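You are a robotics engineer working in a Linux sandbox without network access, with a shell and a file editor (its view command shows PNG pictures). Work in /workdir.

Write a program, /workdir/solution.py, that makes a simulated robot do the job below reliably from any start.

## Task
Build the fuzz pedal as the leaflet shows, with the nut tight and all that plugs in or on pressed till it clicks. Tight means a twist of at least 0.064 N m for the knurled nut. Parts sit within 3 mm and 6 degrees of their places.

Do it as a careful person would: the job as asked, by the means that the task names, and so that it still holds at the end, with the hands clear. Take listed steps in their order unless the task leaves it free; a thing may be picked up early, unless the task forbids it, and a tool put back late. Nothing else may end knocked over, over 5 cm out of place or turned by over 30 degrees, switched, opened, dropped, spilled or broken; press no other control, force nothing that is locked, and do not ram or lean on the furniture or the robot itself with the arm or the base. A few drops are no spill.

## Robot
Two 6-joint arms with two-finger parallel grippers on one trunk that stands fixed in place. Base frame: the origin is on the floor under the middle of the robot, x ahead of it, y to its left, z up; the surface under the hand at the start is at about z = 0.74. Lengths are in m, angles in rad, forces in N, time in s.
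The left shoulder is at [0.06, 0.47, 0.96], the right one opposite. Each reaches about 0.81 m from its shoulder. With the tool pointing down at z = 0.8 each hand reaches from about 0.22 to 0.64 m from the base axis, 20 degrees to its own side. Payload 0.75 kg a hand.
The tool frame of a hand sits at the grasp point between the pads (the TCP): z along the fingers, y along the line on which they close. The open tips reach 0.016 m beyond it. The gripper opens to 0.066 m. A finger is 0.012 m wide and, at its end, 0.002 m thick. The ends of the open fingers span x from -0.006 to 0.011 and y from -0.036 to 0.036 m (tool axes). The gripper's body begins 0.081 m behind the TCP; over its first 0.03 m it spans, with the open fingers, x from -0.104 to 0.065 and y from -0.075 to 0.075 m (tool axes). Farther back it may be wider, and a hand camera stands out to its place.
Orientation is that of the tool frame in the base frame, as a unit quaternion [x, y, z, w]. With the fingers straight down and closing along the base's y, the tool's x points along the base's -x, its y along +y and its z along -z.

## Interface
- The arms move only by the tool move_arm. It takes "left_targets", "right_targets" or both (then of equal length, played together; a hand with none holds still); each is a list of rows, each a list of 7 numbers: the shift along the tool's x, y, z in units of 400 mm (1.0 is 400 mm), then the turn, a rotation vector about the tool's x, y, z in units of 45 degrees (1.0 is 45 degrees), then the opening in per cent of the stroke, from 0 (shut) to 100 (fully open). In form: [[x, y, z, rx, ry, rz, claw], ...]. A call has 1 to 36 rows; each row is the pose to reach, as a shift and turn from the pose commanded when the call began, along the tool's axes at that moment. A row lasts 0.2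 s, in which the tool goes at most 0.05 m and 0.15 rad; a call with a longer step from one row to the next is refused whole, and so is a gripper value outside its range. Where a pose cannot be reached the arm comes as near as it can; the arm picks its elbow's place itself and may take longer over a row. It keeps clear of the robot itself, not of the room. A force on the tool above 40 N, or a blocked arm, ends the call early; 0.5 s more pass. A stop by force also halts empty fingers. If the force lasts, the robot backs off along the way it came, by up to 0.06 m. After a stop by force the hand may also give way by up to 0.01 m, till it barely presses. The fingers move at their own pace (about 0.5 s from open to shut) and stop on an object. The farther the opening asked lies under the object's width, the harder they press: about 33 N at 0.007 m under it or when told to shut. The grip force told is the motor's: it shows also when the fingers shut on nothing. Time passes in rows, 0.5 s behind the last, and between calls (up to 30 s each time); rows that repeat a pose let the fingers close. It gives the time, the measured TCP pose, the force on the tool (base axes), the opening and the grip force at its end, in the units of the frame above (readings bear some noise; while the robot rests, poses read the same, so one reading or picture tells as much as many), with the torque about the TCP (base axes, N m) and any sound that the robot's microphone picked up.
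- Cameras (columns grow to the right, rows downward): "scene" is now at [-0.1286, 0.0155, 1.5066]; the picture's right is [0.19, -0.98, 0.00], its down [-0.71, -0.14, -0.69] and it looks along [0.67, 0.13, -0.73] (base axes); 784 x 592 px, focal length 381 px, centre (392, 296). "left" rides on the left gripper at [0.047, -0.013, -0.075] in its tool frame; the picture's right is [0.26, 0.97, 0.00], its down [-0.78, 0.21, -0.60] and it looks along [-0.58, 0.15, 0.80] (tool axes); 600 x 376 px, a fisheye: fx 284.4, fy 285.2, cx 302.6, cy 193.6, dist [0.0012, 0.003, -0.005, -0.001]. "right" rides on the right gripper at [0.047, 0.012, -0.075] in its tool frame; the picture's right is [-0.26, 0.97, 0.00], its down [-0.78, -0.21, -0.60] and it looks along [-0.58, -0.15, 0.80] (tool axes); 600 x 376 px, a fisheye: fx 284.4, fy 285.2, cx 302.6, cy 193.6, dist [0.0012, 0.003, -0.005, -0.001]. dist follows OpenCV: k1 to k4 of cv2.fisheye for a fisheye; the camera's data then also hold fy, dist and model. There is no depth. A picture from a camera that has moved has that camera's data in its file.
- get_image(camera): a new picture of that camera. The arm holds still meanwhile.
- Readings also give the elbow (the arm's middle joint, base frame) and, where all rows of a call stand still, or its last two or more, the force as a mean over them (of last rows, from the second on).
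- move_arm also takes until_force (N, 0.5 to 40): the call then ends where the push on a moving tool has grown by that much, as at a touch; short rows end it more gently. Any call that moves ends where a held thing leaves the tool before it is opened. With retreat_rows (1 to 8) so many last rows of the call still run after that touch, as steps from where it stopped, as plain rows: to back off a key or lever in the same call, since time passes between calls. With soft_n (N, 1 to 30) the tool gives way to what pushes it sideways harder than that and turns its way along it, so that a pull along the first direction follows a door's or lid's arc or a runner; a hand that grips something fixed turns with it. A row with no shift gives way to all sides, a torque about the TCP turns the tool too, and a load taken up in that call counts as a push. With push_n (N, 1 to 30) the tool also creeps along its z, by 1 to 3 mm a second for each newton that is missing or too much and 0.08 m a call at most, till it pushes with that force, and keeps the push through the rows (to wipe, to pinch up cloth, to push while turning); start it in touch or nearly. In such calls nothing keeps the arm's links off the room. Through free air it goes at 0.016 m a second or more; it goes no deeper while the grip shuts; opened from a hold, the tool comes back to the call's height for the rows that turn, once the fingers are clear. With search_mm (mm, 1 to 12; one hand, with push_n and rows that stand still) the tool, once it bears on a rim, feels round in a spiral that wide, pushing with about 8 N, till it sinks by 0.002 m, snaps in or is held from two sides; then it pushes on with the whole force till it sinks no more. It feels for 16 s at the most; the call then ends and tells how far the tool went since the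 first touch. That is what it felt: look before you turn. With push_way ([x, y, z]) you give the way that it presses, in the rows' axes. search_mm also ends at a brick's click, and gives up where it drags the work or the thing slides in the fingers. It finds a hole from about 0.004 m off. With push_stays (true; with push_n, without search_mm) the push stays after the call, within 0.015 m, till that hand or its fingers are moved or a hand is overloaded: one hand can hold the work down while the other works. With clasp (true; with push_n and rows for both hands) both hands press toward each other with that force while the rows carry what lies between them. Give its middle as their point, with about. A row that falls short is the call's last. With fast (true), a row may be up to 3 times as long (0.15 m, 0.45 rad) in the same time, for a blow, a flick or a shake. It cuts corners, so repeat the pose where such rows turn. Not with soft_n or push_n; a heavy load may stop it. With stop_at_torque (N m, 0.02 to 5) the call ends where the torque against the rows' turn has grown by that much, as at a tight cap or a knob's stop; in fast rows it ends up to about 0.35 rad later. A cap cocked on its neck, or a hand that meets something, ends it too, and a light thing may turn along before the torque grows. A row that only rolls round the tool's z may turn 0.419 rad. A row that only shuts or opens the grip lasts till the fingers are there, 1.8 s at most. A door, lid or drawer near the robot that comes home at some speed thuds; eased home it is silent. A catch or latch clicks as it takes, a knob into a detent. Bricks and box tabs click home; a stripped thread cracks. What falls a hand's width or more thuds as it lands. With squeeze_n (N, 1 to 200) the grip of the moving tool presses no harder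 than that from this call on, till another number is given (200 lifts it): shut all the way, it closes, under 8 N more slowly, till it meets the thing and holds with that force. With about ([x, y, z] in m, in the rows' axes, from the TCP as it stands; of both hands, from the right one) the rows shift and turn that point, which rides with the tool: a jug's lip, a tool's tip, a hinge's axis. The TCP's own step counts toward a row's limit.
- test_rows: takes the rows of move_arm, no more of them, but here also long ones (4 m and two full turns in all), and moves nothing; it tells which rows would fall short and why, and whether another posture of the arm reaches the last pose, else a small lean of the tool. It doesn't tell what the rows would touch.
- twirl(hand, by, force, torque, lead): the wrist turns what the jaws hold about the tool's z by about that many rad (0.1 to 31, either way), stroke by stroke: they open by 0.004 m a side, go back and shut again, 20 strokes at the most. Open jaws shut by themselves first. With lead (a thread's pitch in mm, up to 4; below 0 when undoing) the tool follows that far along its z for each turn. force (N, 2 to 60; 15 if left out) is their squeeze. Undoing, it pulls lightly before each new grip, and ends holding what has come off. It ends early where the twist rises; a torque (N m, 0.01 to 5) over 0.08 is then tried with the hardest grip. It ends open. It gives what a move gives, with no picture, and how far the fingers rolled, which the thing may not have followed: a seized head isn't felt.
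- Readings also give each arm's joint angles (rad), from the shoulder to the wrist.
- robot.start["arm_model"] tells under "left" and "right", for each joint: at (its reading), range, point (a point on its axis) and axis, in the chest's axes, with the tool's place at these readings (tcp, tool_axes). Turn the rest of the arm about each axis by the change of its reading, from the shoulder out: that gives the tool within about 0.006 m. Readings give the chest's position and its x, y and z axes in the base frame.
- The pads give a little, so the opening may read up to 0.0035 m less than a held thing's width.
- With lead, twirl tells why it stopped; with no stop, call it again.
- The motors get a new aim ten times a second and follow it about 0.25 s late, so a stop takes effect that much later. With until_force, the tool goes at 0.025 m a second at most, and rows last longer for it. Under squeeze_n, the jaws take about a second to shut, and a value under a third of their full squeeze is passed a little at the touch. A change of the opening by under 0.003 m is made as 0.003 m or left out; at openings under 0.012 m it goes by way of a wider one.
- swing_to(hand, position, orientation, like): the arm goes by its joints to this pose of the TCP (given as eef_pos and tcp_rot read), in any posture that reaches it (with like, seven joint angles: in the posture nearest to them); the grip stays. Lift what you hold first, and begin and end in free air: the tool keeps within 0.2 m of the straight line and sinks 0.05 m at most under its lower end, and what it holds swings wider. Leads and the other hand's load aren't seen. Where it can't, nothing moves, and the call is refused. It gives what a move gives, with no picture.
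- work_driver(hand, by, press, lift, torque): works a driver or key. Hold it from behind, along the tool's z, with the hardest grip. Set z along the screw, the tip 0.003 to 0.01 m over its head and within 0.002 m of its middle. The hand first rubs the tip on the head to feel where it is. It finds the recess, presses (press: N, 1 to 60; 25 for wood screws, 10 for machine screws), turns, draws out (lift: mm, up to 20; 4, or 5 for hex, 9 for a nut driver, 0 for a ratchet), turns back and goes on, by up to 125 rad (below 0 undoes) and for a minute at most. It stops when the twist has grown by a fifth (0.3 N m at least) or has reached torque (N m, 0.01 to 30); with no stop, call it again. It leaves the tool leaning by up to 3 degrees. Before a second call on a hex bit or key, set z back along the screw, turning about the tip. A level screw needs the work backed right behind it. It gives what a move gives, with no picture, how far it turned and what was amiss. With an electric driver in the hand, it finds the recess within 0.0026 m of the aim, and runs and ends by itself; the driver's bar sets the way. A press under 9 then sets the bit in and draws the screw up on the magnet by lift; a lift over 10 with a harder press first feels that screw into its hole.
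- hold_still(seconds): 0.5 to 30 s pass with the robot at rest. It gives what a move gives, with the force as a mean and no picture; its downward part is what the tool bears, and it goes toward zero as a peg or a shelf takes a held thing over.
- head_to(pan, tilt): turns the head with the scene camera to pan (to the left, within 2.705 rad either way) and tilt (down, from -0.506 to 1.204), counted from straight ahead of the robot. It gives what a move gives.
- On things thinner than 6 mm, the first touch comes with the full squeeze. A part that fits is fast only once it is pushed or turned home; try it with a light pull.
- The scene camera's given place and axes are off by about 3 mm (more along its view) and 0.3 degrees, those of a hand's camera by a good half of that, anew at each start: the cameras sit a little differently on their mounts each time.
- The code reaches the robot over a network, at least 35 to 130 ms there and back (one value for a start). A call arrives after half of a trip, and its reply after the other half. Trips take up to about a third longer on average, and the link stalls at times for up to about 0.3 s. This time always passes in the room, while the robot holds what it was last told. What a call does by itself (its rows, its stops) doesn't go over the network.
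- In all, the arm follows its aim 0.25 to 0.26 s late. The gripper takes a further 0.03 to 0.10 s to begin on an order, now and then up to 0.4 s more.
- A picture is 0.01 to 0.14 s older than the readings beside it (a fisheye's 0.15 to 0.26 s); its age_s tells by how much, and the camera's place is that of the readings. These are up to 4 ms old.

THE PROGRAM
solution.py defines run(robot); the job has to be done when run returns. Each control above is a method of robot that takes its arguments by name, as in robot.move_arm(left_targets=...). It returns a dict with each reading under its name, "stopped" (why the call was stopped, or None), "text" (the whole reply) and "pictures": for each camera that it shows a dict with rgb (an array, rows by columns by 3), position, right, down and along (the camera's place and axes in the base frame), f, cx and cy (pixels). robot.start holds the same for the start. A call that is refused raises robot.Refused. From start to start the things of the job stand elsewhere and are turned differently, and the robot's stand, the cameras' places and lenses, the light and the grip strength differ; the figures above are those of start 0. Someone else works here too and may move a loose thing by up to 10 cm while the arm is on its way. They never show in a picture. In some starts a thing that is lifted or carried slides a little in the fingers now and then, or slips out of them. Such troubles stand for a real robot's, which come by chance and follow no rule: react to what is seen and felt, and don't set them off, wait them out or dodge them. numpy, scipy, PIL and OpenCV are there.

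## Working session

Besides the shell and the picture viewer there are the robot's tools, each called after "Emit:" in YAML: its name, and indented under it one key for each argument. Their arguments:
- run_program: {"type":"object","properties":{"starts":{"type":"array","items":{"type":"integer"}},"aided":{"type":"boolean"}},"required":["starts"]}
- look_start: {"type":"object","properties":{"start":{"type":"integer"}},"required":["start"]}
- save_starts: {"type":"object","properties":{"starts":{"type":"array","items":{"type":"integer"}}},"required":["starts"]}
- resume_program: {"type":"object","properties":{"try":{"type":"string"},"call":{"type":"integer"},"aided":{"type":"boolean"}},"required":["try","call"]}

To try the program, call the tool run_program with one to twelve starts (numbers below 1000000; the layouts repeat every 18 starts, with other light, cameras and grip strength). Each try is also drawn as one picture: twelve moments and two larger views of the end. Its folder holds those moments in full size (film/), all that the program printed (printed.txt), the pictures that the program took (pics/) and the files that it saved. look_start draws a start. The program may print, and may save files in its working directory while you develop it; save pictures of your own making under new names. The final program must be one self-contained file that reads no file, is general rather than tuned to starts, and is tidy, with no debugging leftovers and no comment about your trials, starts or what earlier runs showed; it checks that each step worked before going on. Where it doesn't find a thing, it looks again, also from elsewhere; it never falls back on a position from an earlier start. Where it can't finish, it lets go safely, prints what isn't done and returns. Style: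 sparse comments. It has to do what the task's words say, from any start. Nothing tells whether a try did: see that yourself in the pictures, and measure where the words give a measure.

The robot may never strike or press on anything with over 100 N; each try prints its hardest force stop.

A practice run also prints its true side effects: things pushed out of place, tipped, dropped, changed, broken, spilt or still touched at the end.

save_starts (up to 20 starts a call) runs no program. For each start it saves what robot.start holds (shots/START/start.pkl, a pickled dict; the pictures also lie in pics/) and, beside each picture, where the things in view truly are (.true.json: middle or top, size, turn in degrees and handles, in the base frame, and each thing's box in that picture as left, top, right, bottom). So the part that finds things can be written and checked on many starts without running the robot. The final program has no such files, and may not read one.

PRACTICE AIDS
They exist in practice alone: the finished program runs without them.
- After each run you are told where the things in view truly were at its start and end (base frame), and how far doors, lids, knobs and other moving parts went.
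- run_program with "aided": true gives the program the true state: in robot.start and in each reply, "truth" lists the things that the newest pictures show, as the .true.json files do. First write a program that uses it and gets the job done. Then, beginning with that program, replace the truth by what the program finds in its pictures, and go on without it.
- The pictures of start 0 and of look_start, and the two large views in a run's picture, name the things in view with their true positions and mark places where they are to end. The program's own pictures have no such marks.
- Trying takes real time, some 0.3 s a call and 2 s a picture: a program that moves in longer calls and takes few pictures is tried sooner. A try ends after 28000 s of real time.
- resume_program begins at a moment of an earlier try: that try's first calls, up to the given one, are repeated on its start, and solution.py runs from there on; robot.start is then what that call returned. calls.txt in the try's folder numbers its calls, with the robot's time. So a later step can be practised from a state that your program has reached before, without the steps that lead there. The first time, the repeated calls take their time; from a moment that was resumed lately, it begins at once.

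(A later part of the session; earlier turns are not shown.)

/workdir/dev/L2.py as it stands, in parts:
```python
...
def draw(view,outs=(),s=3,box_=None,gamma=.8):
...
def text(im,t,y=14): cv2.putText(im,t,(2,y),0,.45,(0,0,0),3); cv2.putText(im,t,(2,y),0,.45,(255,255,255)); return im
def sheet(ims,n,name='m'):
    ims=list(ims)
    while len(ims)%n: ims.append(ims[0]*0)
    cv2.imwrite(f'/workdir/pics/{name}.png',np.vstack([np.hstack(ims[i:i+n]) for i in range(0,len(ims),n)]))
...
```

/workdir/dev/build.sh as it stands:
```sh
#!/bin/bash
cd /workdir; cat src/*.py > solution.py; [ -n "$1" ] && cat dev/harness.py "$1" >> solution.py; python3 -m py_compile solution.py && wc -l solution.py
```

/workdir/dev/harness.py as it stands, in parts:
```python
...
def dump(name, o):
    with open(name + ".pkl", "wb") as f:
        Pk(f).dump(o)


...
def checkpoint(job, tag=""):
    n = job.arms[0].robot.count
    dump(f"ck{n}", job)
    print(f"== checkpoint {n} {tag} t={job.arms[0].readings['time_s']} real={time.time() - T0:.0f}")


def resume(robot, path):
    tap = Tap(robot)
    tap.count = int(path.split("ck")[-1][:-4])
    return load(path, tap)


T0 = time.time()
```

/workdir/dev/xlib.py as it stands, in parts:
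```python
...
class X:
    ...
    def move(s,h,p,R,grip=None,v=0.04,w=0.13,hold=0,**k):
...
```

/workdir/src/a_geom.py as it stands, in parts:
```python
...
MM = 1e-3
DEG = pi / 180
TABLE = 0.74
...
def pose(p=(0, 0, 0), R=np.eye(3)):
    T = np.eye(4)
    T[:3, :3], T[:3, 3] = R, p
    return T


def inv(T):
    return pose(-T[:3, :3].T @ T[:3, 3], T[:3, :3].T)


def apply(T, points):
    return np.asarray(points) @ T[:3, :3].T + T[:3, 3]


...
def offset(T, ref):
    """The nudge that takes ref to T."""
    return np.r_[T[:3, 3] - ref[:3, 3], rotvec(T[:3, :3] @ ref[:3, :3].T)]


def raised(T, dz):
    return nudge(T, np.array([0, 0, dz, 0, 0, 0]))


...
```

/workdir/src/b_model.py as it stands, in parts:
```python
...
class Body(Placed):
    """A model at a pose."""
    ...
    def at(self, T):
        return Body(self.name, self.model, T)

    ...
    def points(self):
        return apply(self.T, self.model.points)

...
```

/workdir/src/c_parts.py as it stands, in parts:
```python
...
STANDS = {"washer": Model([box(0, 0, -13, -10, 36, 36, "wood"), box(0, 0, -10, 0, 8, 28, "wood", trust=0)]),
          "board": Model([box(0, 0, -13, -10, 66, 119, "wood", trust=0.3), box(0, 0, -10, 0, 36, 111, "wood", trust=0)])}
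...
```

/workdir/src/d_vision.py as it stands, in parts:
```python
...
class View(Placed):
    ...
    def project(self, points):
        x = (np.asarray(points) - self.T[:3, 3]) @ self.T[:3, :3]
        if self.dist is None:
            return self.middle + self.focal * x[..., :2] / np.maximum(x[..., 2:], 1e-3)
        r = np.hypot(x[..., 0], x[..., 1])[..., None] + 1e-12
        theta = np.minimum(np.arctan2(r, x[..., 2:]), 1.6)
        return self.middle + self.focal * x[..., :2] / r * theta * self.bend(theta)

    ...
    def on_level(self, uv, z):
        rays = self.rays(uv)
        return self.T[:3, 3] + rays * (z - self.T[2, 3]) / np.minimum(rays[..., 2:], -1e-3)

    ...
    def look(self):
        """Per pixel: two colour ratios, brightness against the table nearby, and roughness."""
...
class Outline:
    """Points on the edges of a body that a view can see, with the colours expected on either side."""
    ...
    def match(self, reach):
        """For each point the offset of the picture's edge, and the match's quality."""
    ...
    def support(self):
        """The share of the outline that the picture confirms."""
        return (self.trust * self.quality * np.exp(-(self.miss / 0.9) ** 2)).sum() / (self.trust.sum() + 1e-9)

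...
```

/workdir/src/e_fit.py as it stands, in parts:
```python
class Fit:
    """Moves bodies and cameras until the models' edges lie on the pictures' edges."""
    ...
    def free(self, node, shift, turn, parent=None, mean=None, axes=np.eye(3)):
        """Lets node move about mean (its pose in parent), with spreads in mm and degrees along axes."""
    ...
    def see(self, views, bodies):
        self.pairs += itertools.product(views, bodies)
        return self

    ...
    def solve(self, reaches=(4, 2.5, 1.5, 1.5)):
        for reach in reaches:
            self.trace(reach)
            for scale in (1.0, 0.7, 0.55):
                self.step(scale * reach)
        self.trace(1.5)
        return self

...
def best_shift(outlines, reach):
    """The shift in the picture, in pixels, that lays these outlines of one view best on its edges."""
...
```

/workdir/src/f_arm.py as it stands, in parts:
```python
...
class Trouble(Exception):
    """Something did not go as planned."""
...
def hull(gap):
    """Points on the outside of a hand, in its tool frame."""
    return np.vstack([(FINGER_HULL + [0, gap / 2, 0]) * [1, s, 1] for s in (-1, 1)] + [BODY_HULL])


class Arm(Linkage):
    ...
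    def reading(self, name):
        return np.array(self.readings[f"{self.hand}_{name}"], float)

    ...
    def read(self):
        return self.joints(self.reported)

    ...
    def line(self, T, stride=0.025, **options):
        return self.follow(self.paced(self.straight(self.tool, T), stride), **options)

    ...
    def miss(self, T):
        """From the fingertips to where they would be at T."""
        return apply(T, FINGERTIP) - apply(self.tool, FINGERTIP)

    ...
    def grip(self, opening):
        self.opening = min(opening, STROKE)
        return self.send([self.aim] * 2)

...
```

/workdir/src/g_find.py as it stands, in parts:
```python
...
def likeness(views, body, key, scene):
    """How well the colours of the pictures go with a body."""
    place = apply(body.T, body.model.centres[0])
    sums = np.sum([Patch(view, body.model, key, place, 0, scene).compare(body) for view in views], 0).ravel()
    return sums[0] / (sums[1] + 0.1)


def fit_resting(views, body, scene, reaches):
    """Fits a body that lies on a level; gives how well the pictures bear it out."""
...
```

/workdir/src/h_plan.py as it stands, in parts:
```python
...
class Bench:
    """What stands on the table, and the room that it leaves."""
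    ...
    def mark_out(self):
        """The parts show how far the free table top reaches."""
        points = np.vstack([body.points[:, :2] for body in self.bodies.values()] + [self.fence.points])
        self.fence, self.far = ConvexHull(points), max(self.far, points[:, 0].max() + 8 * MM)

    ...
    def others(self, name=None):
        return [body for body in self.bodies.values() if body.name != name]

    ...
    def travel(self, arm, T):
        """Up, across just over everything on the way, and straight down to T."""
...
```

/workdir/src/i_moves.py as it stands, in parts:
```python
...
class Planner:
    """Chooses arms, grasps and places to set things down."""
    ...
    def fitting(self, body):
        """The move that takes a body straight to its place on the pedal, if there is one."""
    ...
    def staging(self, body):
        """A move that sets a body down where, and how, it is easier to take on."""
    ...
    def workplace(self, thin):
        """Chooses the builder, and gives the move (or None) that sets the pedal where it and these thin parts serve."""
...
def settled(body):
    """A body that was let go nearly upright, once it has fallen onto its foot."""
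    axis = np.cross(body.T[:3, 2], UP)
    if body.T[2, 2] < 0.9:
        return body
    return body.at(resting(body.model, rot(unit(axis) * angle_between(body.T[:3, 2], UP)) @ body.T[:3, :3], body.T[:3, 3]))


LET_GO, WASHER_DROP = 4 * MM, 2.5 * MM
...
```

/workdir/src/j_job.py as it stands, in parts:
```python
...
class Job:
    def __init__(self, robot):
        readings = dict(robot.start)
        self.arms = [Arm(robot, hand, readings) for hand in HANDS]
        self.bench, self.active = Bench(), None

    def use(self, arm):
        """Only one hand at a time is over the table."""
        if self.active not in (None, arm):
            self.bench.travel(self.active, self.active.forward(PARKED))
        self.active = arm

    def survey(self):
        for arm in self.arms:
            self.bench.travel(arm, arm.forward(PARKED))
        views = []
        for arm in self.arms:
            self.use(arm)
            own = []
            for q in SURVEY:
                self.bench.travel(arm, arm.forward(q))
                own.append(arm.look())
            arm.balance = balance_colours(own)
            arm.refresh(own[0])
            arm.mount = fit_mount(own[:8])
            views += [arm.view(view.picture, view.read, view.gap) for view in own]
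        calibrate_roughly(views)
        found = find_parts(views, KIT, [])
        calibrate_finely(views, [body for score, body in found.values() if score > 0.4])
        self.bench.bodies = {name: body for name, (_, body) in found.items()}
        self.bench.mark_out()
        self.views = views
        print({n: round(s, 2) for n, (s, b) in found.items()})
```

Emit:
resume_program:
  try: "010_start0"
  call: 59

```text
start 0: the program ran to its end; ended at 134 s after 27 calls; force stops 0; side effects: none; picture: runs/012_start0/film.png
truly, at the start (base frame, m): pedal base middle [0.441, 0.007, 0.75], turned -79.0 degrees; pedal cover middle [0.431, -0.1, 0.755], turned -86.0 degrees; switch washer middle [0.564, -0.158, 0.754], turned -86.0 degrees; circuit board middle [0.467, 0.1, 0.756], turned -98.0 degrees; pedal battery middle [0.597, 0.282, 0.748], turned -66.0 degrees; transistor middle [0.553, 0.138, 0.745], turned -74.0 degrees; transistor middle [0.325, 0.175, 0.745], turned 33.0 degrees; white jack socket middle [0.444, 0.162, 0.747], turned -116.0 degrees; black jack socket middle [0.609, 0.182, 0.747], turned -76.0 degrees; red potentiometer middle [0.49, 0.297, 0.748], turned 168.0 degrees; yellow potentiometer middle [0.601, 0.013, 0.748], turned -77.0 degrees; blue potentiometer middle [0.442, 0.202, 0.748], turned 172.0 degrees; foot switch middle [0.288, 0.092, 0.748], turned 58.0 degrees; knurled nut middle [0.436, -0.19, 0.744], turned -104.0 degrees; red knob middle [0.567, -0.034, 0.748], turned 116.0 degrees; yellow knob middle [0.386, -0.247, 0.748], turned 43.0 degrees
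truly, at the end (base frame, m): pedal base middle [0.441, 0.007, 0.75], turned -79.0 degrees; pedal cover middle [0.431, -0.1, 0.755], turned -86.0 degrees; switch washer middle [0.564, -0.158, 0.754], turned -86.0 degrees; circuit board middle [0.467, 0.1, 0.756], turned -98.0 degrees; transistor middle [0.553, 0.138, 0.745], turned -74.0 degrees; transistor middle [0.325, 0.175, 0.745], turned 33.0 degrees; white jack socket middle [0.444, 0.162, 0.747], turned -116.0 degrees; red potentiometer middle [0.49, 0.297, 0.748], turned 168.0 degrees; yellow potentiometer middle [0.601, 0.013, 0.748], turned -77.0 degrees; blue potentiometer middle [0.442, 0.202, 0.748], turned 172.0 degrees; foot switch middle [0.288, 0.092, 0.748], turned 58.0 degrees; knurled nut middle [0.436, -0.19, 0.744], turned -104.0 degrees; red knob middle [0.567, -0.034, 0.748], turned 116.0 degrees; yellow knob middle [0.386, -0.247, 0.748], turned 43.0 degrees; blue knob middle [0.378, -0.185, 0.748], turned 32.0 degrees; switch topper middle [0.305, -0.199, 0.746], turned 129.0 degrees
tilt 60 gap 0.012877559433284114 [0.33 0.06 0.76] x axis z 0.8660254037844386
tip 80.0 box 36.1 miss [-1.55  0.04  2.03] [ 1.76 -0.68  4.03] [ 1.  -0.4  0.9] [-0.01  0.03 -0.04]
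tip 74.8 box 31.5 miss [-0.83 -1.05  0.15] [ 4.85 -4.    5.21] [-0.4 -0.7  0.3] [ 0.02  0.08 -0.03]
tip 67.9 box 23.5 miss [ 0.52 -0.81  0.12] [ 0.02  2.53 -1.79] [-1.9  3.2  1.4] [ 0.05  0.04 -0.06]
tip 59.5 box 15.1 miss [ 0.12 -0.45  1.48] [ 0.1   2.69 -2.29] [-2.7  2.   1.6] [-0.03  0.05 -0.03]
tip 52.9 box 8.8 miss [-0.35  0.13  1.06] [0.36 0.92 0.16] [-2.1  2.3  2.7] [ 0.02  0.06 -0.09]
tip 46.0 box 1.8 miss [-0.15  0.28  1.01] [-0.45  0.59 -1.79] [-2.6  2.   1.7] [ 0.02  0.04 -0.08]
tip 38.9 box -5.4 miss [-0.05  0.42  1.08] [ 0.76  2.17 -4.37] [-3.6  1.9  1.9] [ 0.03  0.05 -0.05]
tip 37.2 box -7.6 miss [-0.84  0.69 -4.19] [-4.66  1.55 -0.28] [-3.   3.9 11.4] [ 1.45 -0.56  0.51]
tip 37.8 box -7.6 miss [ -2.91   2.13 -11.84] [-8.82  4.65  8.99] [-11.5  10.4  25. ] [ 3.21 -1.52  1.81]
tilt -65 gap 0.012519187383437824 [0.57 0.24 0.76] x axis z -0.9063077870366499
tip 80.6 box 66.5 miss [ 0.98 -1.83  1.45] [-2.76  5.4   6.92] [-2.3  3.   1.7] [0.04 0.03 0.07]
tip 74.8 box 59.8 miss [ 0.26 -0.6   0.24] [ 1.5  -0.81 -1.44] [-3.2  2.9  2. ] [0.05 0.03 0.05]
tip 67.5 box 52.8 miss [ 0.41 -0.09  0.52] [-0.17  0.88  0.49] [-2.8  3.3  2. ] [0.05 0.05 0.05]
tip 60.3 box 45.5 miss [ 0.45 -0.14  0.69] [ 1.69  1.94 -2.78] [-4.3  3.   1.1] [ 0.04 -0.01  0.03]
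tip 53.8 box 39.2 miss [0.18 0.69 0.24] [-2.21  1.28 -0.56] [-2.9  3.1  2. ] [-0.03 -0.02 -0.07]
tip 46.3 box 31.6 miss [-0.    0.81  0.67] [ 0.68  0.77 -1.47] [-2.7  2.8  3.2] [-0.04  0.09 -0.01]
tip 39.3 box 23.9 miss [-0.31  0.48  0.68] [ 5.48 -0.45 -0.89] [-3.5  2.1  1.6] [0.   0.03 0.06]
tip 32.2 box 17.1 miss [-0.07  0.43  0.76] [ 3.63 -0.39 -1.91] [-2.5  1.4  2.5] [0.05 0.03 0.03]
tip 25.3 box 10.1 miss [0.36 0.35 0.72] [ 3.42  0.01 -1.89] [-3.7  2.6  3.8] [0.02 0.03 0.05]
tip 18.5 box 3.4 miss [0.19 0.37 0.46] [ 3.27  0.34 -1.88] [-3.5  2.2  2.6] [ 0.05 -0.01  0.05]
tip 14.3 box -0.8 miss [-0.93  1.41 -2.25] [ 1.23 -2.88 -1.12] [-4.8  3.5  6.6] [-0.3   0.53 -0.31]
```

```bash
cd /workdir; python3 - <<'EOF'
s=open('src/j_job.py').read()
s=s.replace('''        self.bench, self.active = Bench(), None
''','''        self.bench, self.active = Bench(), None
        self.planner = Planner(self.bench, self.arms)
''')
s=s.replace('''        self.bench.mark_out()
''','''        for name, model in STANDS.items():
            self.bench.bodies[f"{name} stand"] = Body(f"{name} stand", model, self.bench.bodies[name].T)
        self.bench.mark_out()
''')
s+='''
    def locate(self, body, view):
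        """Corrects the pose of a body on the table from a close view."""
        part, scene = self.planner.parts[body.name], self.bench.others(body.name)
        level = body.points[:, 2].min()
        trial, centre = body.at(body.T), body.centre
        shift = best_shift([Outline(view, trial, scene)], 14)
        trial.shift(np.r_[view.on_level(view.project(centre) + shift, centre[2]) - centre, 0, 0, 0])
        score = (fit_resting([view], trial, scene, (4, 2.5, 1.5)) + likeness([view], trial, part.key, scene)) / 2
        note("locate", view, [trial], scene, score, offset(trial.T, body.T))
        if score < 0.3:
            raise Trouble(f"the {body.name} is not where it was")
        body.T = trial.T

    def inspect(self, arm, view):
        """Corrects the pose of the load in the hand."""
        load, part = arm.load, self.planner.parts[arm.load.name]
        tool = view.T @ inv(arm.mount)
        trial, scene = load.at(tool @ load.T), self.bench.others(load.name)
        fit = Fit(scene).free(trial, [2, 0.3, 1.5], [1.5, 5, 3], axes=tool[:3, :3]).see([view], [trial]).solve((7, 4, 2.5, 1.5))
        note("inspect", view, [trial], scene, fit.support(), offset(inv(tool) @ trial.T, load.T))
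        load.T = inv(tool) @ trial.T
        return fit.support()

    def take(self, move):
        arm, body = move.arm, move.body
        self.use(arm)
        arm.opening = move.width + move.spare
        self.bench.travel(arm, raised(body.T @ move.grasp, HOVER))
        self.locate(body, arm.look())
        T = body.T @ move.grasp
        arm.line(raised(T, 0.018))
        tips = apply(T, hull(move.width))[:, 2].min() - TABLE
        arm.line(raised(T, -1.5 * MM * (tips < 1.2 * MM)), learn=False)
        print("take", body.name, "miss", arm.miss(T) * 1e3)
        arm.grip(0)
        print("gap", arm.gap, move.width, arm.reading("grip_force"), "miss", arm.miss(T) * 1e3)
        held = inv(arm.tool) @ body.T
        held[1, 3] = inv(move.grasp)[1, 3]
        arm.load = body.at(pose(held[:3, 3], inv(move.grasp)[:3, :3]))
        del self.bench.bodies[body.name]
        arm.line(raised(arm.tool, 0.02))
        self.inspect(arm, arm.look())

    def let_go(self, move):
        arm = move.arm
        body = arm.load.at(arm.tool @ arm.load.T)
        arm.grip(move.width + LET_GO)
        arm.load = None
        return body

    def put_down(self, move):
        arm = move.arm
        T = move.goal @ inv(arm.load.T)
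        self.bench.travel(arm, raised(T, 0.012))
        self.inspect(arm, arm.look())
        T = move.goal @ inv(arm.load.T)
        arm.line(raised(T, -1.5 * MM), stride=0.006, learn=False)
        print("put", arm.miss(T) * 1e3, arm.reading("ft_force"))
        body = self.let_go(move)
        self.bench.bodies[body.name] = settled(body)
        arm.line(raised(arm.tool, 0.02))


HOVER = 0.04
'''
open('src/j_job.py','w').write(s)
s=open('dev/harness.py').read()
s=s.replace("T0 = time.time()",'''T0 = time.time()
NOTES = []


def note(tag, view, bodies, scene, score, d):
    print(f"  note {len(NOTES)} {tag} {bodies[0].name} score {score:.2f} d", d[:3] * 1e3, d[3:] / DEG)
    NOTES.append((tag, copy.copy(view), [b.at(b.T) for b in bodies], [b.at(b.T) for b in scene], score))
    dump(f"note{len(NOTES) - 1}", NOTES[-1])
''')
open('dev/harness.py','w').write(s)
EOF
cat > dev/notes.py <<'EOF'
exec(open('/workdir/dev/L2.py').read()); exec(open('/workdir/dev/harness.py').read())
def panel(run,k,s=3,w=450,plain=False):
    tag,view,bodies,scene,score=load(f'/workdir/runs/{run}/note{k}.pkl')
    O=[Outline(view,b,scene+bodies) for b in bodies]
    for o in O:
        if len(o.uv): o.match(1.5)
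    if s==0: s=float(np.clip(w*.42*np.linalg.norm(bodies[0].centre-view.T[:3,3])/285/max(bodies[0].model.radius,.022),.9,4))
    return text(draw(view,[] if plain else O,s,(view.project(bodies[0].centre),w,w)),f'{k} {tag} {bodies[0].name} {score:.2f}')
if __name__=='__main__':
    run=glob.glob(f'/workdir/runs/{sys.argv[1]}*')[0].split('/')[-1]
    ks=sys.argv[2:]
    w=400 if len(ks)>6 else 520
    sheet([panel(run,int(k.rstrip('p')),0,w,k.endswith('p')) for k in ks],4 if len(ks)>6 else min(3,len(ks)))
EOF
cat > dev/x4.py <<'EOF'
def run(robot):
    job=resume(robot,'/workdir/runs/010_start0/ck59.pkl'); B=job.bench
    for b in B.bodies.values(): b.traced=None
    for name, model in STANDS.items(): B.bodies[f"{name} stand"] = Body(f"{name} stand", model, B.bodies[name].T)
    P=job.planner=Planner(B,job.arms)
    m=P.workplace(list(STANDS))
    job.take(m); job.put_down(m)
    m=P.staging(B.bodies['battery']); job.take(m); job.put_down(m)
    m=P.staging(B.bodies['blue pot']); job.take(m); job.put_down(m)
    m=P.staging(B.bodies['transistor 1']); job.take(m); job.put_down(m)
    m=P.fitting(B.bodies['battery']); job.take(m)
    checkpoint(job)
EOF
dev/build.sh dev/x4.py
```

```text
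1611 solution.py
```

Emit:
resume_program:
  try: "010_start0"
  call: 59

```text
start 0: the program crashed; ended at 165 s after 38 calls; force stops 0; side effects: none; picture: runs/013_start0/film.png
truly, at the start (base frame, m): pedal base middle [0.441, 0.007, 0.75], turned -79.0 degrees; pedal cover middle [0.431, -0.1, 0.755], turned -86.0 degrees; switch washer middle [0.564, -0.158, 0.754], turned -86.0 degrees; circuit board middle [0.467, 0.1, 0.756], turned -98.0 degrees; pedal battery middle [0.597, 0.282, 0.748], turned -66.0 degrees; transistor middle [0.553, 0.138, 0.745], turned -74.0 degrees; transistor middle [0.325, 0.175, 0.745], turned 33.0 degrees; white jack socket middle [0.444, 0.162, 0.747], turned -116.0 degrees; black jack socket middle [0.609, 0.182, 0.747], turned -76.0 degrees; red potentiometer middle [0.49, 0.297, 0.748], turned 168.0 degrees; yellow potentiometer middle [0.601, 0.013, 0.748], turned -77.0 degrees; blue potentiometer middle [0.442, 0.202, 0.748], turned 172.0 degrees; foot switch middle [0.288, 0.092, 0.748], turned 58.0 degrees; knurled nut middle [0.436, -0.19, 0.744], turned -104.0 degrees; red knob middle [0.567, -0.034, 0.748], turned 116.0 degrees; yellow knob middle [0.386, -0.247, 0.748], turned 43.0 degrees
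truly, at the end (base frame, m): pedal base middle [0.342, 0.044, 0.75], turned -15.0 degrees; pedal cover middle [0.431, -0.1, 0.755], turned -86.0 degrees; switch washer middle [0.564, -0.158, 0.754], turned -86.0 degrees; circuit board middle [0.467, 0.1, 0.756], turned -98.0 degrees; pedal battery middle [0.524, 0.207, 0.748], turned -65.0 degrees; transistor middle [0.553, 0.138, 0.745], turned -74.0 degrees; transistor middle [0.325, 0.175, 0.745], turned 33.0 degrees; black jack socket middle [0.609, 0.182, 0.747], turned -76.0 degrees; red potentiometer middle [0.49, 0.297, 0.748], turned 168.0 degrees; yellow potentiometer middle [0.601, 0.013, 0.748], turned -77.0 degrees; blue potentiometer middle [0.441, 0.227, 0.757], turned -129.0 degrees; foot switch middle [0.288, 0.092, 0.748], turned 58.0 degrees; knurled nut middle [0.436, -0.19, 0.744], turned -104.0 degrees; red knob middle [0.567, -0.034, 0.748], turned 116.0 degrees; yellow knob middle [0.386, -0.247, 0.748], turned 43.0 degrees; blue knob middle [0.378, -0.185, 0.748], turned 32.0 degrees
workplace left [0.34 0.05] 75.0 gap 0.020221213980868014 [0.55 0.64] 1
  note 0 locate base score 0.55 d [-1.3   0.06  0.62] [ 0.29  0.72 -0.03]
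take base miss [-1.47 -1.17 -1.21]
gap 0.035 0.0354 33.4 miss [-1.25 -0.77 -1.11]
  note 1 inspect base score 0.47 d [ 0.22  0.03 -0.07] [-0.41 -0.08 -0.22]
  note 2 inspect base score 0.45 d [ 0.02 -0.05 -0.04] [ 0.02  0.08 -0.01]
put [-1.82  2.57 -4.62] [-3.8  7.2  7.2]
  note 3 locate battery score 0.38 d [-0.   -0.38 -0.27] [-0.25  0.84 -0.35]
take battery miss [-1.49  1.01 -1.21]
gap 0.0471 0.051000000000000004 32.7 miss [-3.17  1.26 -0.48]
  note 4 inspect battery score 0.55 d [ 1.79 -0.83  1.3 ] [-1.51  0.96 -1.19]
  note 5 inspect battery score 0.66 d [-1.39  0.7   3.35] [ 2.7  -1.22  1.54]
put [-2.17 -1.14  0.49] [ 4.9 -3.8 -3. ]
  note 6 locate blue pot score 0.56 d [ 2.6  -0.69 -0.24] [0.54 0.54 0.89]
take blue pot miss [ 0.23  1.11 -0.02]
gap 0.0149 0.016 33.2 miss [-1.11  1.16 -0.52]
  note 7 inspect blue pot score 0.59 d [-1.58  0.04  0.2 ] [-0.07  0.79  0.6 ]
  note 8 inspect blue pot score 0.65 d [ 0.26  0.   -0.14] [-0.07  0.65 -0.34]
put [ 1.14 -1.65  0.92] [-2.1 -1.   6.3]
Traceback (most recent call last):
  File "solution.py", line 1609, in run
    m=P.staging(B.bodies['transistor 1']); job.take(m); job.put_down(m)
                                           ~~~~~~~~^^^
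  File "solution.py", line 1470, in take
    arm, body = move.arm, move.body
                ^^^^^^^^
AttributeError: 'NoneType' object has no attribute 'arm'
```

```bash
cd /workdir; wc -l src/*.py dev/*.py; cat src/a_geom.py src/b_model.py src/c_parts.py
```

```text
    89 src/a_geom.py
   149 src/b_model.py
   130 src/c_parts.py
   196 src/d_vision.py
    97 src/e_fit.py
   205 src/f_arm.py
   251 src/g_find.py
    83 src/h_plan.py
   194 src/i_moves.py
   115 src/j_job.py
    20 dev/L.py
    39 dev/L2.py
    37 dev/ba.py
    17 dev/bl.py
    12 dev/bl2.py
    25 dev/cal.py
    25 dev/cal2.py
    11 dev/cam.py
    47 dev/cover.py
    23 dev/e1.py
    19 dev/e2.py
    29 dev/e3.py
    28 dev/e4.py
    25 dev/e5.py
    75 dev/e6.py
    19 dev/e7.py
    34 dev/fing.py
    27 dev/fr.py
    90 dev/harness.py
    17 dev/ident.py
    15 dev/kin.py
    27 dev/lay.py
    13 dev/notes.py
    52 dev/pm.py
    21 dev/rect.py
    34 dev/sag.py
     8 dev/shape.py
    17 dev/t1.py
    16 dev/t2.py
    14 dev/t3.py
    30 dev/tplan.py
    17 dev/ts.py
    31 dev/tsurvey.py
    13 dev/x1.py
    21 dev/x2.py
    23 dev/x3.py
    12 dev/x4.py
   111 dev/xlib.py
  2603 total
"""Builds the fuzz pedal with two arms, steering by models of the parts fitted to the camera pictures."""
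import copy
import itertools
from functools import cached_property
from math import atan2, cos, hypot, pi, sin

import cv2
import numpy as np
from scipy import ndimage
from scipy.spatial import ConvexHull
from scipy.spatial.transform import Rotation

MM = 1e-3
DEG = pi / 180
TABLE = 0.74
UP = np.array([0.0, 0.0, 1.0])
HANDS = ("left", "right")


# ---------------------------------------------------------------- geometry

def unit(v):
    v = np.asarray(v, float)
    return v / (np.linalg.norm(v, axis=-1, keepdims=True) + 1e-12)


def rot(v):
    return cv2.Rodrigues(np.array(v, float))[0]


def rotvec(R):
    return Rotation.from_matrix(R).as_rotvec()


def rot_x(a):
    return np.array([[1, 0, 0], [0, cos(a), -sin(a)], [0, sin(a), cos(a)]])


def rot_y(a):
    return np.array([[cos(a), 0, sin(a)], [0, 1, 0], [-sin(a), 0, cos(a)]])


def rot_z(a):
    return np.array([[cos(a), -sin(a), 0], [sin(a), cos(a), 0], [0, 0, 1]])


def pose(p=(0, 0, 0), R=np.eye(3)):
    T = np.eye(4)
    T[:3, :3], T[:3, 3] = R, p
    return T


def inv(T):
    return pose(-T[:3, :3].T @ T[:3, 3], T[:3, :3].T)


def apply(T, points):
    return np.asarray(points) @ T[:3, :3].T + T[:3, 3]


def nudge(T, d):
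    """T shifted by d[:3] and turned by d[3:] about its own origin, in the parent's axes."""
    return pose(T[:3, 3] + d[:3], rot(d[3:]) @ T[:3, :3])


def offset(T, ref):
    """The nudge that takes ref to T."""
    return np.r_[T[:3, 3] - ref[:3, 3], rotvec(T[:3, :3] @ ref[:3, :3].T)]


def raised(T, dz):
    return nudge(T, np.array([0, 0, dz, 0, 0, 0]))


def heading(v):
    return np.arctan2(v[1], v[0])


def wrap(a):
    return (a + pi) % (2 * pi) - pi


def ramp(x, low, high):
    return np.clip((x - low) / (high - low), 0, 1)


def angle_between(a, b):
    return np.arccos(np.clip(unit(a) @ unit(b), -1, 1))


# ---------------------------------------------------------------- solid models (mm)

PALETTE = {
    "table": (130, 130, 130), "finger": (28, 26, 24), "black": (38, 38, 40), "white": (200, 197, 188),
    "steel": (140, 138, 136), "plate": (120, 118, 116), "hole": (60, 60, 60), "red": (160, 42, 36),
    "yellow": (180, 140, 35), "blue": (47, 73, 155), "purple": (95, 55, 135), "green": (35, 140, 60),
    "board": (45, 100, 58), "gold": (165, 125, 55), "brass": (160, 115, 35), "orange": (205, 100, 40),
    "teal": (32, 85, 122), "cream": (175, 165, 140), "wood": (165, 125, 80)}
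COLOURS = list(PALETTE)


class Prism:
    """A convex solid between two polygons; trust weighs its outline in fits."""

    def __init__(self, low, high, colour, trust=1.0, creases=False, rounding=0.0):
        n = len(low)
        self.colour, self.trust, self.creases, self.rounding = colour, trust, creases, rounding * MM
        self.points = np.vstack([low, high]) * MM
        faces = [[i, (i + 1) % n, (i + 1) % n + n, i + n] for i in range(n)] + [range(n), range(n, 2 * n)]
        self.centre = self.points.mean(0)
        self.radius = np.linalg.norm(self.points - self.centre, axis=1).max()
        planes = []
        for face in faces:
            ring = self.points[list(face)]
            middle = ring.mean(0)
            normal = unit(np.cross(ring - middle, np.roll(ring, -1, 0) - middle).sum(0) / MM ** 2)
            normal *= np.sign(normal @ (middle - self.centre))
            planes.append([*normal, normal @ middle])
        self.planes = np.array(planes)
        self.edges = np.array([e for i in range(n) for e in (
            (i, (i + 1) % n, i, n), (i + n, (i + 1) % n + n, i, n + 1), (i, i + n, i, (i - 1) % n))])

    def moved(self, T):
        low, high = np.split(apply(T, self.points) / MM, 2)
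        return Prism(low, high, self.colour, self.trust, self.creases, self.rounding / MM)


def box(x, y, z0, z1, wx, wy, colour, **kw):
    ring = np.array([[-1, -1], [1, -1], [1, 1], [-1, 1]]) * [wx / 2, wy / 2] + [x, y]
    return Prism(np.c_[ring, [z0] * 4], np.c_[ring, [z1] * 4], colour, **kw)


def disc(x, y, z0, z1, width, colour, top=None, sides=20, turn=np.eye(3), **kw):
    a = np.arange(sides) * 2 * pi / sides
    ring = np.c_[np.cos(a), np.sin(a)] / (1 + np.cos(pi / sides))
    return Prism(np.c_[ring * width + [x, y], [z0] * sides] @ turn.T,
                 np.c_[ring * (top or width) + [x, y], [z1] * sides] @ turn.T, colour, **kw)


def frame(x, y, z0, z1, wx, wy, wall, colour, **kw):
    return ([box(x + s * (wx - wall) / 2, y, z0, z1, wall, wy, colour, **kw) for s in (-1, 1)] +
            [box(x, y + s * (wy - wall) / 2, z0, z1, wx - 2 * wall, wall, colour, **kw) for s in (-1, 1)])


class Model:
    """A set of prisms, packed for ray casting and for sampling its edges."""

    def __init__(self, prisms):
        self.prisms = prisms
        first = np.cumsum([0] + [len(p.points) for p in prisms])
        self.points = np.vstack([p.points for p in prisms])
        self.edges = np.vstack([p.edges[:, :2] + k for p, k in zip(prisms, first)])
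        self.normals = np.vstack([p.planes[p.edges[:, 2:], :3] for p in prisms])
        self.owner = np.concatenate([[i] * len(p.edges) for i, p in enumerate(prisms)])
        most = max(len(p.planes) for p in prisms)
        self.planes = np.array([np.resize(p.planes, (most, 4)) for p in prisms])
        self.centres = np.array([p.centre for p in prisms])
        self.radii = np.array([p.radius for p in prisms])
        self.colours = np.array([COLOURS.index(p.colour) for p in prisms])
        self.trust = np.array([p.trust for p in prisms])
        self.creases = np.array([p.creases for p in prisms])
        self.rounding = np.array([p.rounding for p in prisms])
        self.low, self.high = self.points.min(0), self.points.max(0)
        self.centre = (self.low + self.high) / 2
        self.radius = np.linalg.norm(self.points - self.centre, axis=1).max()

    @cached_property
    def lattice(self):
        """Points that fill the model's bounding box."""
        axes = [np.linspace(a, b, int((b - a) / 0.012) + 2) for a, b in zip(self.low, self.high)]
        return np.stack(np.meshgrid(*axes), -1).reshape(-1, 3)

    def cast(self, origin, rays):
        """Depth and prism index (-1: none) of each ray's first hit."""
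        depth, index = np.full(len(rays), np.inf), np.full(len(rays), -1)
        to = self.centres - origin
        ray, k = np.nonzero((to ** 2).sum(1) - np.maximum(rays @ to.T, 0) ** 2 < self.radii ** 2)
        if len(ray):
            gap = (self.planes[..., 3] - self.planes[..., :3] @ origin)[k]
            slope = np.einsum("nkj,nj->nk", self.planes[k, :, :3], rays[ray])
            t = gap / np.where(slope == 0, 1e-12, slope)
            enter, leave = np.where(slope < 0, t, 0).max(1), np.where(slope >= 0, t, np.inf).min(1)
            hit = np.nonzero(enter < leave)[0]
            hit = hit[np.argsort(-enter[hit])]
            depth[ray[hit]], index[ray[hit]] = enter[hit], k[hit]
        return depth, index

    def distance(self, points):
        """How far each point lies outside the model; never more than it truly does."""
        return (np.einsum("kfj,nj->nkf", self.planes[..., :3], points) - self.planes[..., 3]).max(2).min(1)


class Placed:
    def shift(self, step):
        self.T = nudge(self.T, step)


class Body(Placed):
    """A model at a pose."""

    def __init__(self, name, model, T):
        self.name, self.model, self.T, self.traced = name, model, T, None

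    @property
    def centre(self):
        return apply(self.T, self.model.centre)

    def at(self, T):
        return Body(self.name, self.model, T)

    @property
    def points(self):
        return apply(self.T, self.model.points)

    @property
    def footprint(self):
        """The lines round what it covers of the table."""
        if self.traced is not self.T:
            self.traced, self.sides = self.T, ConvexHull(self.points[:, :2]).equations
        return self.sides

    def distance(self, points):
        return self.model.distance(apply(inv(self.T), points))


def cast(bodies, origin, rays):
    """Depth, body index and prism index of each ray's first hit."""
    depth, which, prism = np.full(len(rays), np.inf), np.full(len(rays), -1), np.full(len(rays), -1)
    for i, body in enumerate(bodies):
        to = body.centre - origin
        near = np.nonzero(to @ to - np.maximum(rays @ to, 0) ** 2 < body.model.radius ** 2)[0]
        if len(near):
            d, k = body.model.cast(apply(inv(body.T), origin), rays[near] @ body.T[:3, :3])
            nearer = d < depth[near]
            near = near[nearer]
            depth[near], which[near], prism[near] = d[nearer], i, k[nearer]
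    return depth, which, prism



# ---------------------------------------------------------------- the kit (mm; +y is the pedal's knob end)

SOLID = dict(creases=True, rounding=0.4)
BOARD_Y, BOARD_Z, COVER_Z = 15.5, 10.0, 3.0
SOCKETS = {"red pot": (-13.5, 38.5, 20.85, 20.85), "yellow pot": (13.5, 38.5, 20.85, 20.85),
           "blue pot": (0, 14.5, 20.85, 20.85), "white jack": (-14.5, -9.5, 22.85, 19.85),
           "black jack": (14.5, -9.5, 22.85, 19.85), "switch": (0, -37.5, 21.85, 21.85),
           "transistor 1": (-18.5, -37.5, 14.85, 14.85), "transistor 2": (18.5, -37.5, 14.85, 14.85)}
UPRIGHT, UPSIDE_DOWN = np.eye(3), rot_x(pi)


class Hold:
    """Where fingers may pinch a part: along its x (0), its y (1) or any way round (None), tips by depths under centre."""

    def __init__(self, centre, axis, width, depths, merit=0.0):
        self.centre, self.axis, self.width = np.array(centre) * MM, axis, width * MM
        self.depths, self.merit = np.array(depths) * MM, merit


class Part:
    """A kind of part: its model, its holds, its place on the base, and the ways it can lie on the table.

    area is that of its key colour in mm2; turns counts its equivalent turns about its axis (0: round);
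    it meets what takes it at entry mm over its place.
    """

    def __init__(self, prisms, key, area, holds, place=(0, 0, 0), entry=0.0, yaw=0.0, turns=1, rests=(UPRIGHT,)):
        self.model, self.key, self.area, self.holds, self.turns, self.rests = Model(prisms), key, area, holds, turns, rests
        self.place, self.entry = pose(np.array(place) * MM, rot_z(yaw)), entry * MM


def base_prisms():
    posts = [(s * 20, y) for s in (-1, 1) for y in (61, 30, -30)] + [(0, 6), (0, -22)]
    return ([box(0, 0, 0, 3, 60, 146, "plate", trust=0.5)] +
            frame(0, 0, 3, 5, 55, 141, 1.2, "steel", trust=0.3) +
            frame(0, -54.8, 3, 8.5, 52.6, 30.5, 1.65, "black") +
            [disc(x, y, 3, BOARD_Z, 7.2, "brass", sides=6) for x, y in posts] +
            [disc(s * 20, 30, BOARD_Z, 20, 4, "brass", top=2.5, sides=8, trust=0.3) for s in (-1, 1)] +
            [box(25, -54.8 + s * 6.4, 3, 16, 0.8, 6, "brass", trust=0.3) for s in (-1, 1)])


def board_prisms():
    colours = {"switch": "purple", "transistor": "gold"}
    prisms = [box(0, 0, 0, 2, 52, 105, "board")]
    for name, (x, y, wx, wy) in SOCKETS.items():
        prisms += frame(x, y, 2, 5.8, wx, wy, 1.95, colours.get(name.split()[0], name.split()[0]))
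    return prisms + [disc(s * 20, 14.5, 2, 2.05, 4.5, "hole", sides=10, trust=0.5) for s in (-1, 1)]


def cover_prisms():
    holes = [(-13.5, 54, 8.6), (13.5, 54, 8.6), (0, 30, 8.6), (0, -22, 13)]
    return [box(0, 0, 0, 30, 60, 146, "orange", **SOLID)] + [disc(x, y, 30, 30.05, w, "hole") for x, y, w in holes]


def make_kit():
    def socket(name, z=BOARD_Z + 2):
        return SOCKETS[name][0], SOCKETS[name][1] + BOARD_Y, z

    def ring(z0, z1, width, colour, **kw):
        return [disc(0, 0, z0, z1, width, colour, **kw), disc(0, 0, z1, z1 + 0.05, 12.5, "hole")]

    def square(z, width, depths):
        return [Hold((0, 0, z), axis, width, depths) for axis in (0, 1)]

    on_side, on_face = rot_y(pi / 2), (rot_x(pi / 2), rot_x(-pi / 2))
    kit = {
        "base": Part(base_prisms(), "brass", 40,
                     [Hold((0, -3, 1.5), 0, 60, [1]), Hold((0, -8, 7), 1, 35.4, [3], -0.3)]),
        "battery": Part([box(-4.85, 0, 0, 17, 35.3, 26, "teal", **SOLID), box(17.65, 0, 0, 17, 9.7, 26, "cream", **SOLID)] +
                        [box(24, s * 6.4, 5.5, 11.5, 3, 6, "steel", trust=0) for s in (-1, 1)], "teal", 900,
                        [Hold((0, 0, 11), 1, 26, [6, 3.5]), Hold((0, 0, 8.5), 0, 51, [3], -1)],
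                        (-1.5, -54.8, 3), 5.5, rests=(UPRIGHT, *on_face)),
        "board": Part(board_prisms(), "board", 3000,
                      [Hold((0, 0, 1), 0, 52, [3.5]), Hold((0, 14.5, 4.5), 1, 20.85, [2], -1)], (0, BOARD_Y, BOARD_Z), 10),
        "switch": Part([box(0, 0, 0, 15, 17, 17, "purple", **SOLID), disc(0, 0, 15, 28.5, 11.6, "steel", trust=0.3),
                        disc(0, 0, 28.5, 34.5, 7, "steel", trust=0, sides=8), disc(0, 0, 34.5, 41, 9.4, "steel", trust=0.3)],
                       "purple", 380, square(8.5, 17, [5.5, 3.3, 1.5]), socket("switch"), 3.8, turns=4,
                       rests=(rot_y(98 * DEG), UPRIGHT)),
        "cover": Part(cover_prisms(), "orange", 9000, [Hold((0, y, 22), 0, 60, [8], -abs(y) / 40) for y in (0, -20, 20)],
                      (0, 0, COVER_Z), 22),
        "washer": Part(ring(0, 1.6, 22, "white"), "white", 240, [Hold((0, 0, 0.8), None, 22, [2])],
                       socket("switch", COVER_Z + 30), 20, turns=0),
        "nut": Part(ring(0, 8, 20.6, "black"), "black", 280, [Hold((0, 0, 4.5), None, 20.6, [3])],
                    socket("switch", COVER_Z + 31.6), 18.4, turns=0, rests=(UPRIGHT, on_side)),
        "cap": Part([disc(0, 0, 0, 12.5, 20.2, "green", **SOLID)], "green", 380, [Hold((0, 0, 7), None, 20.2, [4])],
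                    socket("switch", 46), 7, turns=0, rests=(UPRIGHT, on_side))}
    for name in ("transistor 1", "transistor 2"):
        kit[name] = Part([box(0, 0, 0, 5.6, 10, 10, "gold", **SOLID), disc(0, 0, 5.6, 14, 8.8, "brass", sides=16, rounding=0.6)],
                         "gold", 150, square(5.5, 10, [4]) + square(8.5, 8.8, [2]), socket(name), 3.8, turns=4,
                         rests=(rot_y(93 * DEG), UPRIGHT, UPSIDE_DOWN))
    for colour, yaw in (("white", pi), ("black", 0)):
        kit[f"{colour} jack"] = Part(
            [box(0, 0, 0, 15, 18, 15, colour, **SOLID), disc(-7.5, 0, 9, 12.2, 7.6, "steel", turn=on_side, sides=10, trust=0.3)],
            colour, 320, [Hold((0, 0, 8), 1, 15, [5, 2.8, 1])], socket(f"{colour} jack"), 3.8, yaw, rests=(UPRIGHT, rot_y(-pi / 2)))
    for colour in ("blue", "yellow", "red"):
        kit[f"{colour} pot"] = Part(
            [box(0, 0, 0, 14, 16, 16, colour, **SOLID), disc(0, 0, 14, 20, 7.2, "steel", sides=12, trust=0.3),
             disc(0, 0, 20, 34, 6.2, "steel", sides=12, trust=0.3)],
            colour, 340, square(8, 16, [5, 2.8, 0.5]), socket(f"{colour} pot"), 3.8, turns=4, rests=(on_side, UPRIGHT))
        kit[f"{colour} knob"] = Part([disc(0, 0, 0, 16, 18.6, colour, top=16.8, **SOLID)], colour, 340,
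                                     [Hold((0, 0, 9), None, 18.2, [5, 3])], socket(f"{colour} pot", 35), 11,
                                     rests=(UPRIGHT, rot_y(93 * DEG)))
    return kit


KIT = make_kit()
STAND_HEIGHT = 13 * MM
STANDS = {"washer": Model([box(0, 0, -13, -10, 36, 36, "wood"), box(0, 0, -10, 0, 8, 28, "wood", trust=0)]),
          "board": Model([box(0, 0, -13, -10, 66, 119, "wood", trust=0.3), box(0, 0, -10, 0, 36, 111, "wood", trust=0)])}


def finger_model(s):
    def section(x0, x1, y0, y1, z):
        return np.array([[x0, s * y0, z], [x1, s * y0, z], [x1, s * y1, z], [x0, s * y1, z]])

    a = np.arange(12) * pi / 6
    knuckle = np.c_[19.5 + 10 * np.cos(a), 0 * a, -53 + 10 * np.sin(a)]
    return Model([Prism(section(-1.7, 8.2, -0.1, 1.45, 16.6), section(-23, 20.2, 5.8, 28, -43.5), "finger"),
                  Prism(knuckle + [0, s * 6, 0], knuckle + [0, s * 25, 0], "finger", trust=0),
                  box(3, s * 17, -90, -43, 46, 22, "finger", trust=0)])


FINGERS = {s: finger_model(s) for s in (-1, 1)}
FINGERTIP = np.array([3.25, 0, 16.6]) * MM


def fingers(gap):
    return [Body(f"finger {s}", model, pose([0, s * gap / 2, 0])) for s, model in FINGERS.items()]
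```

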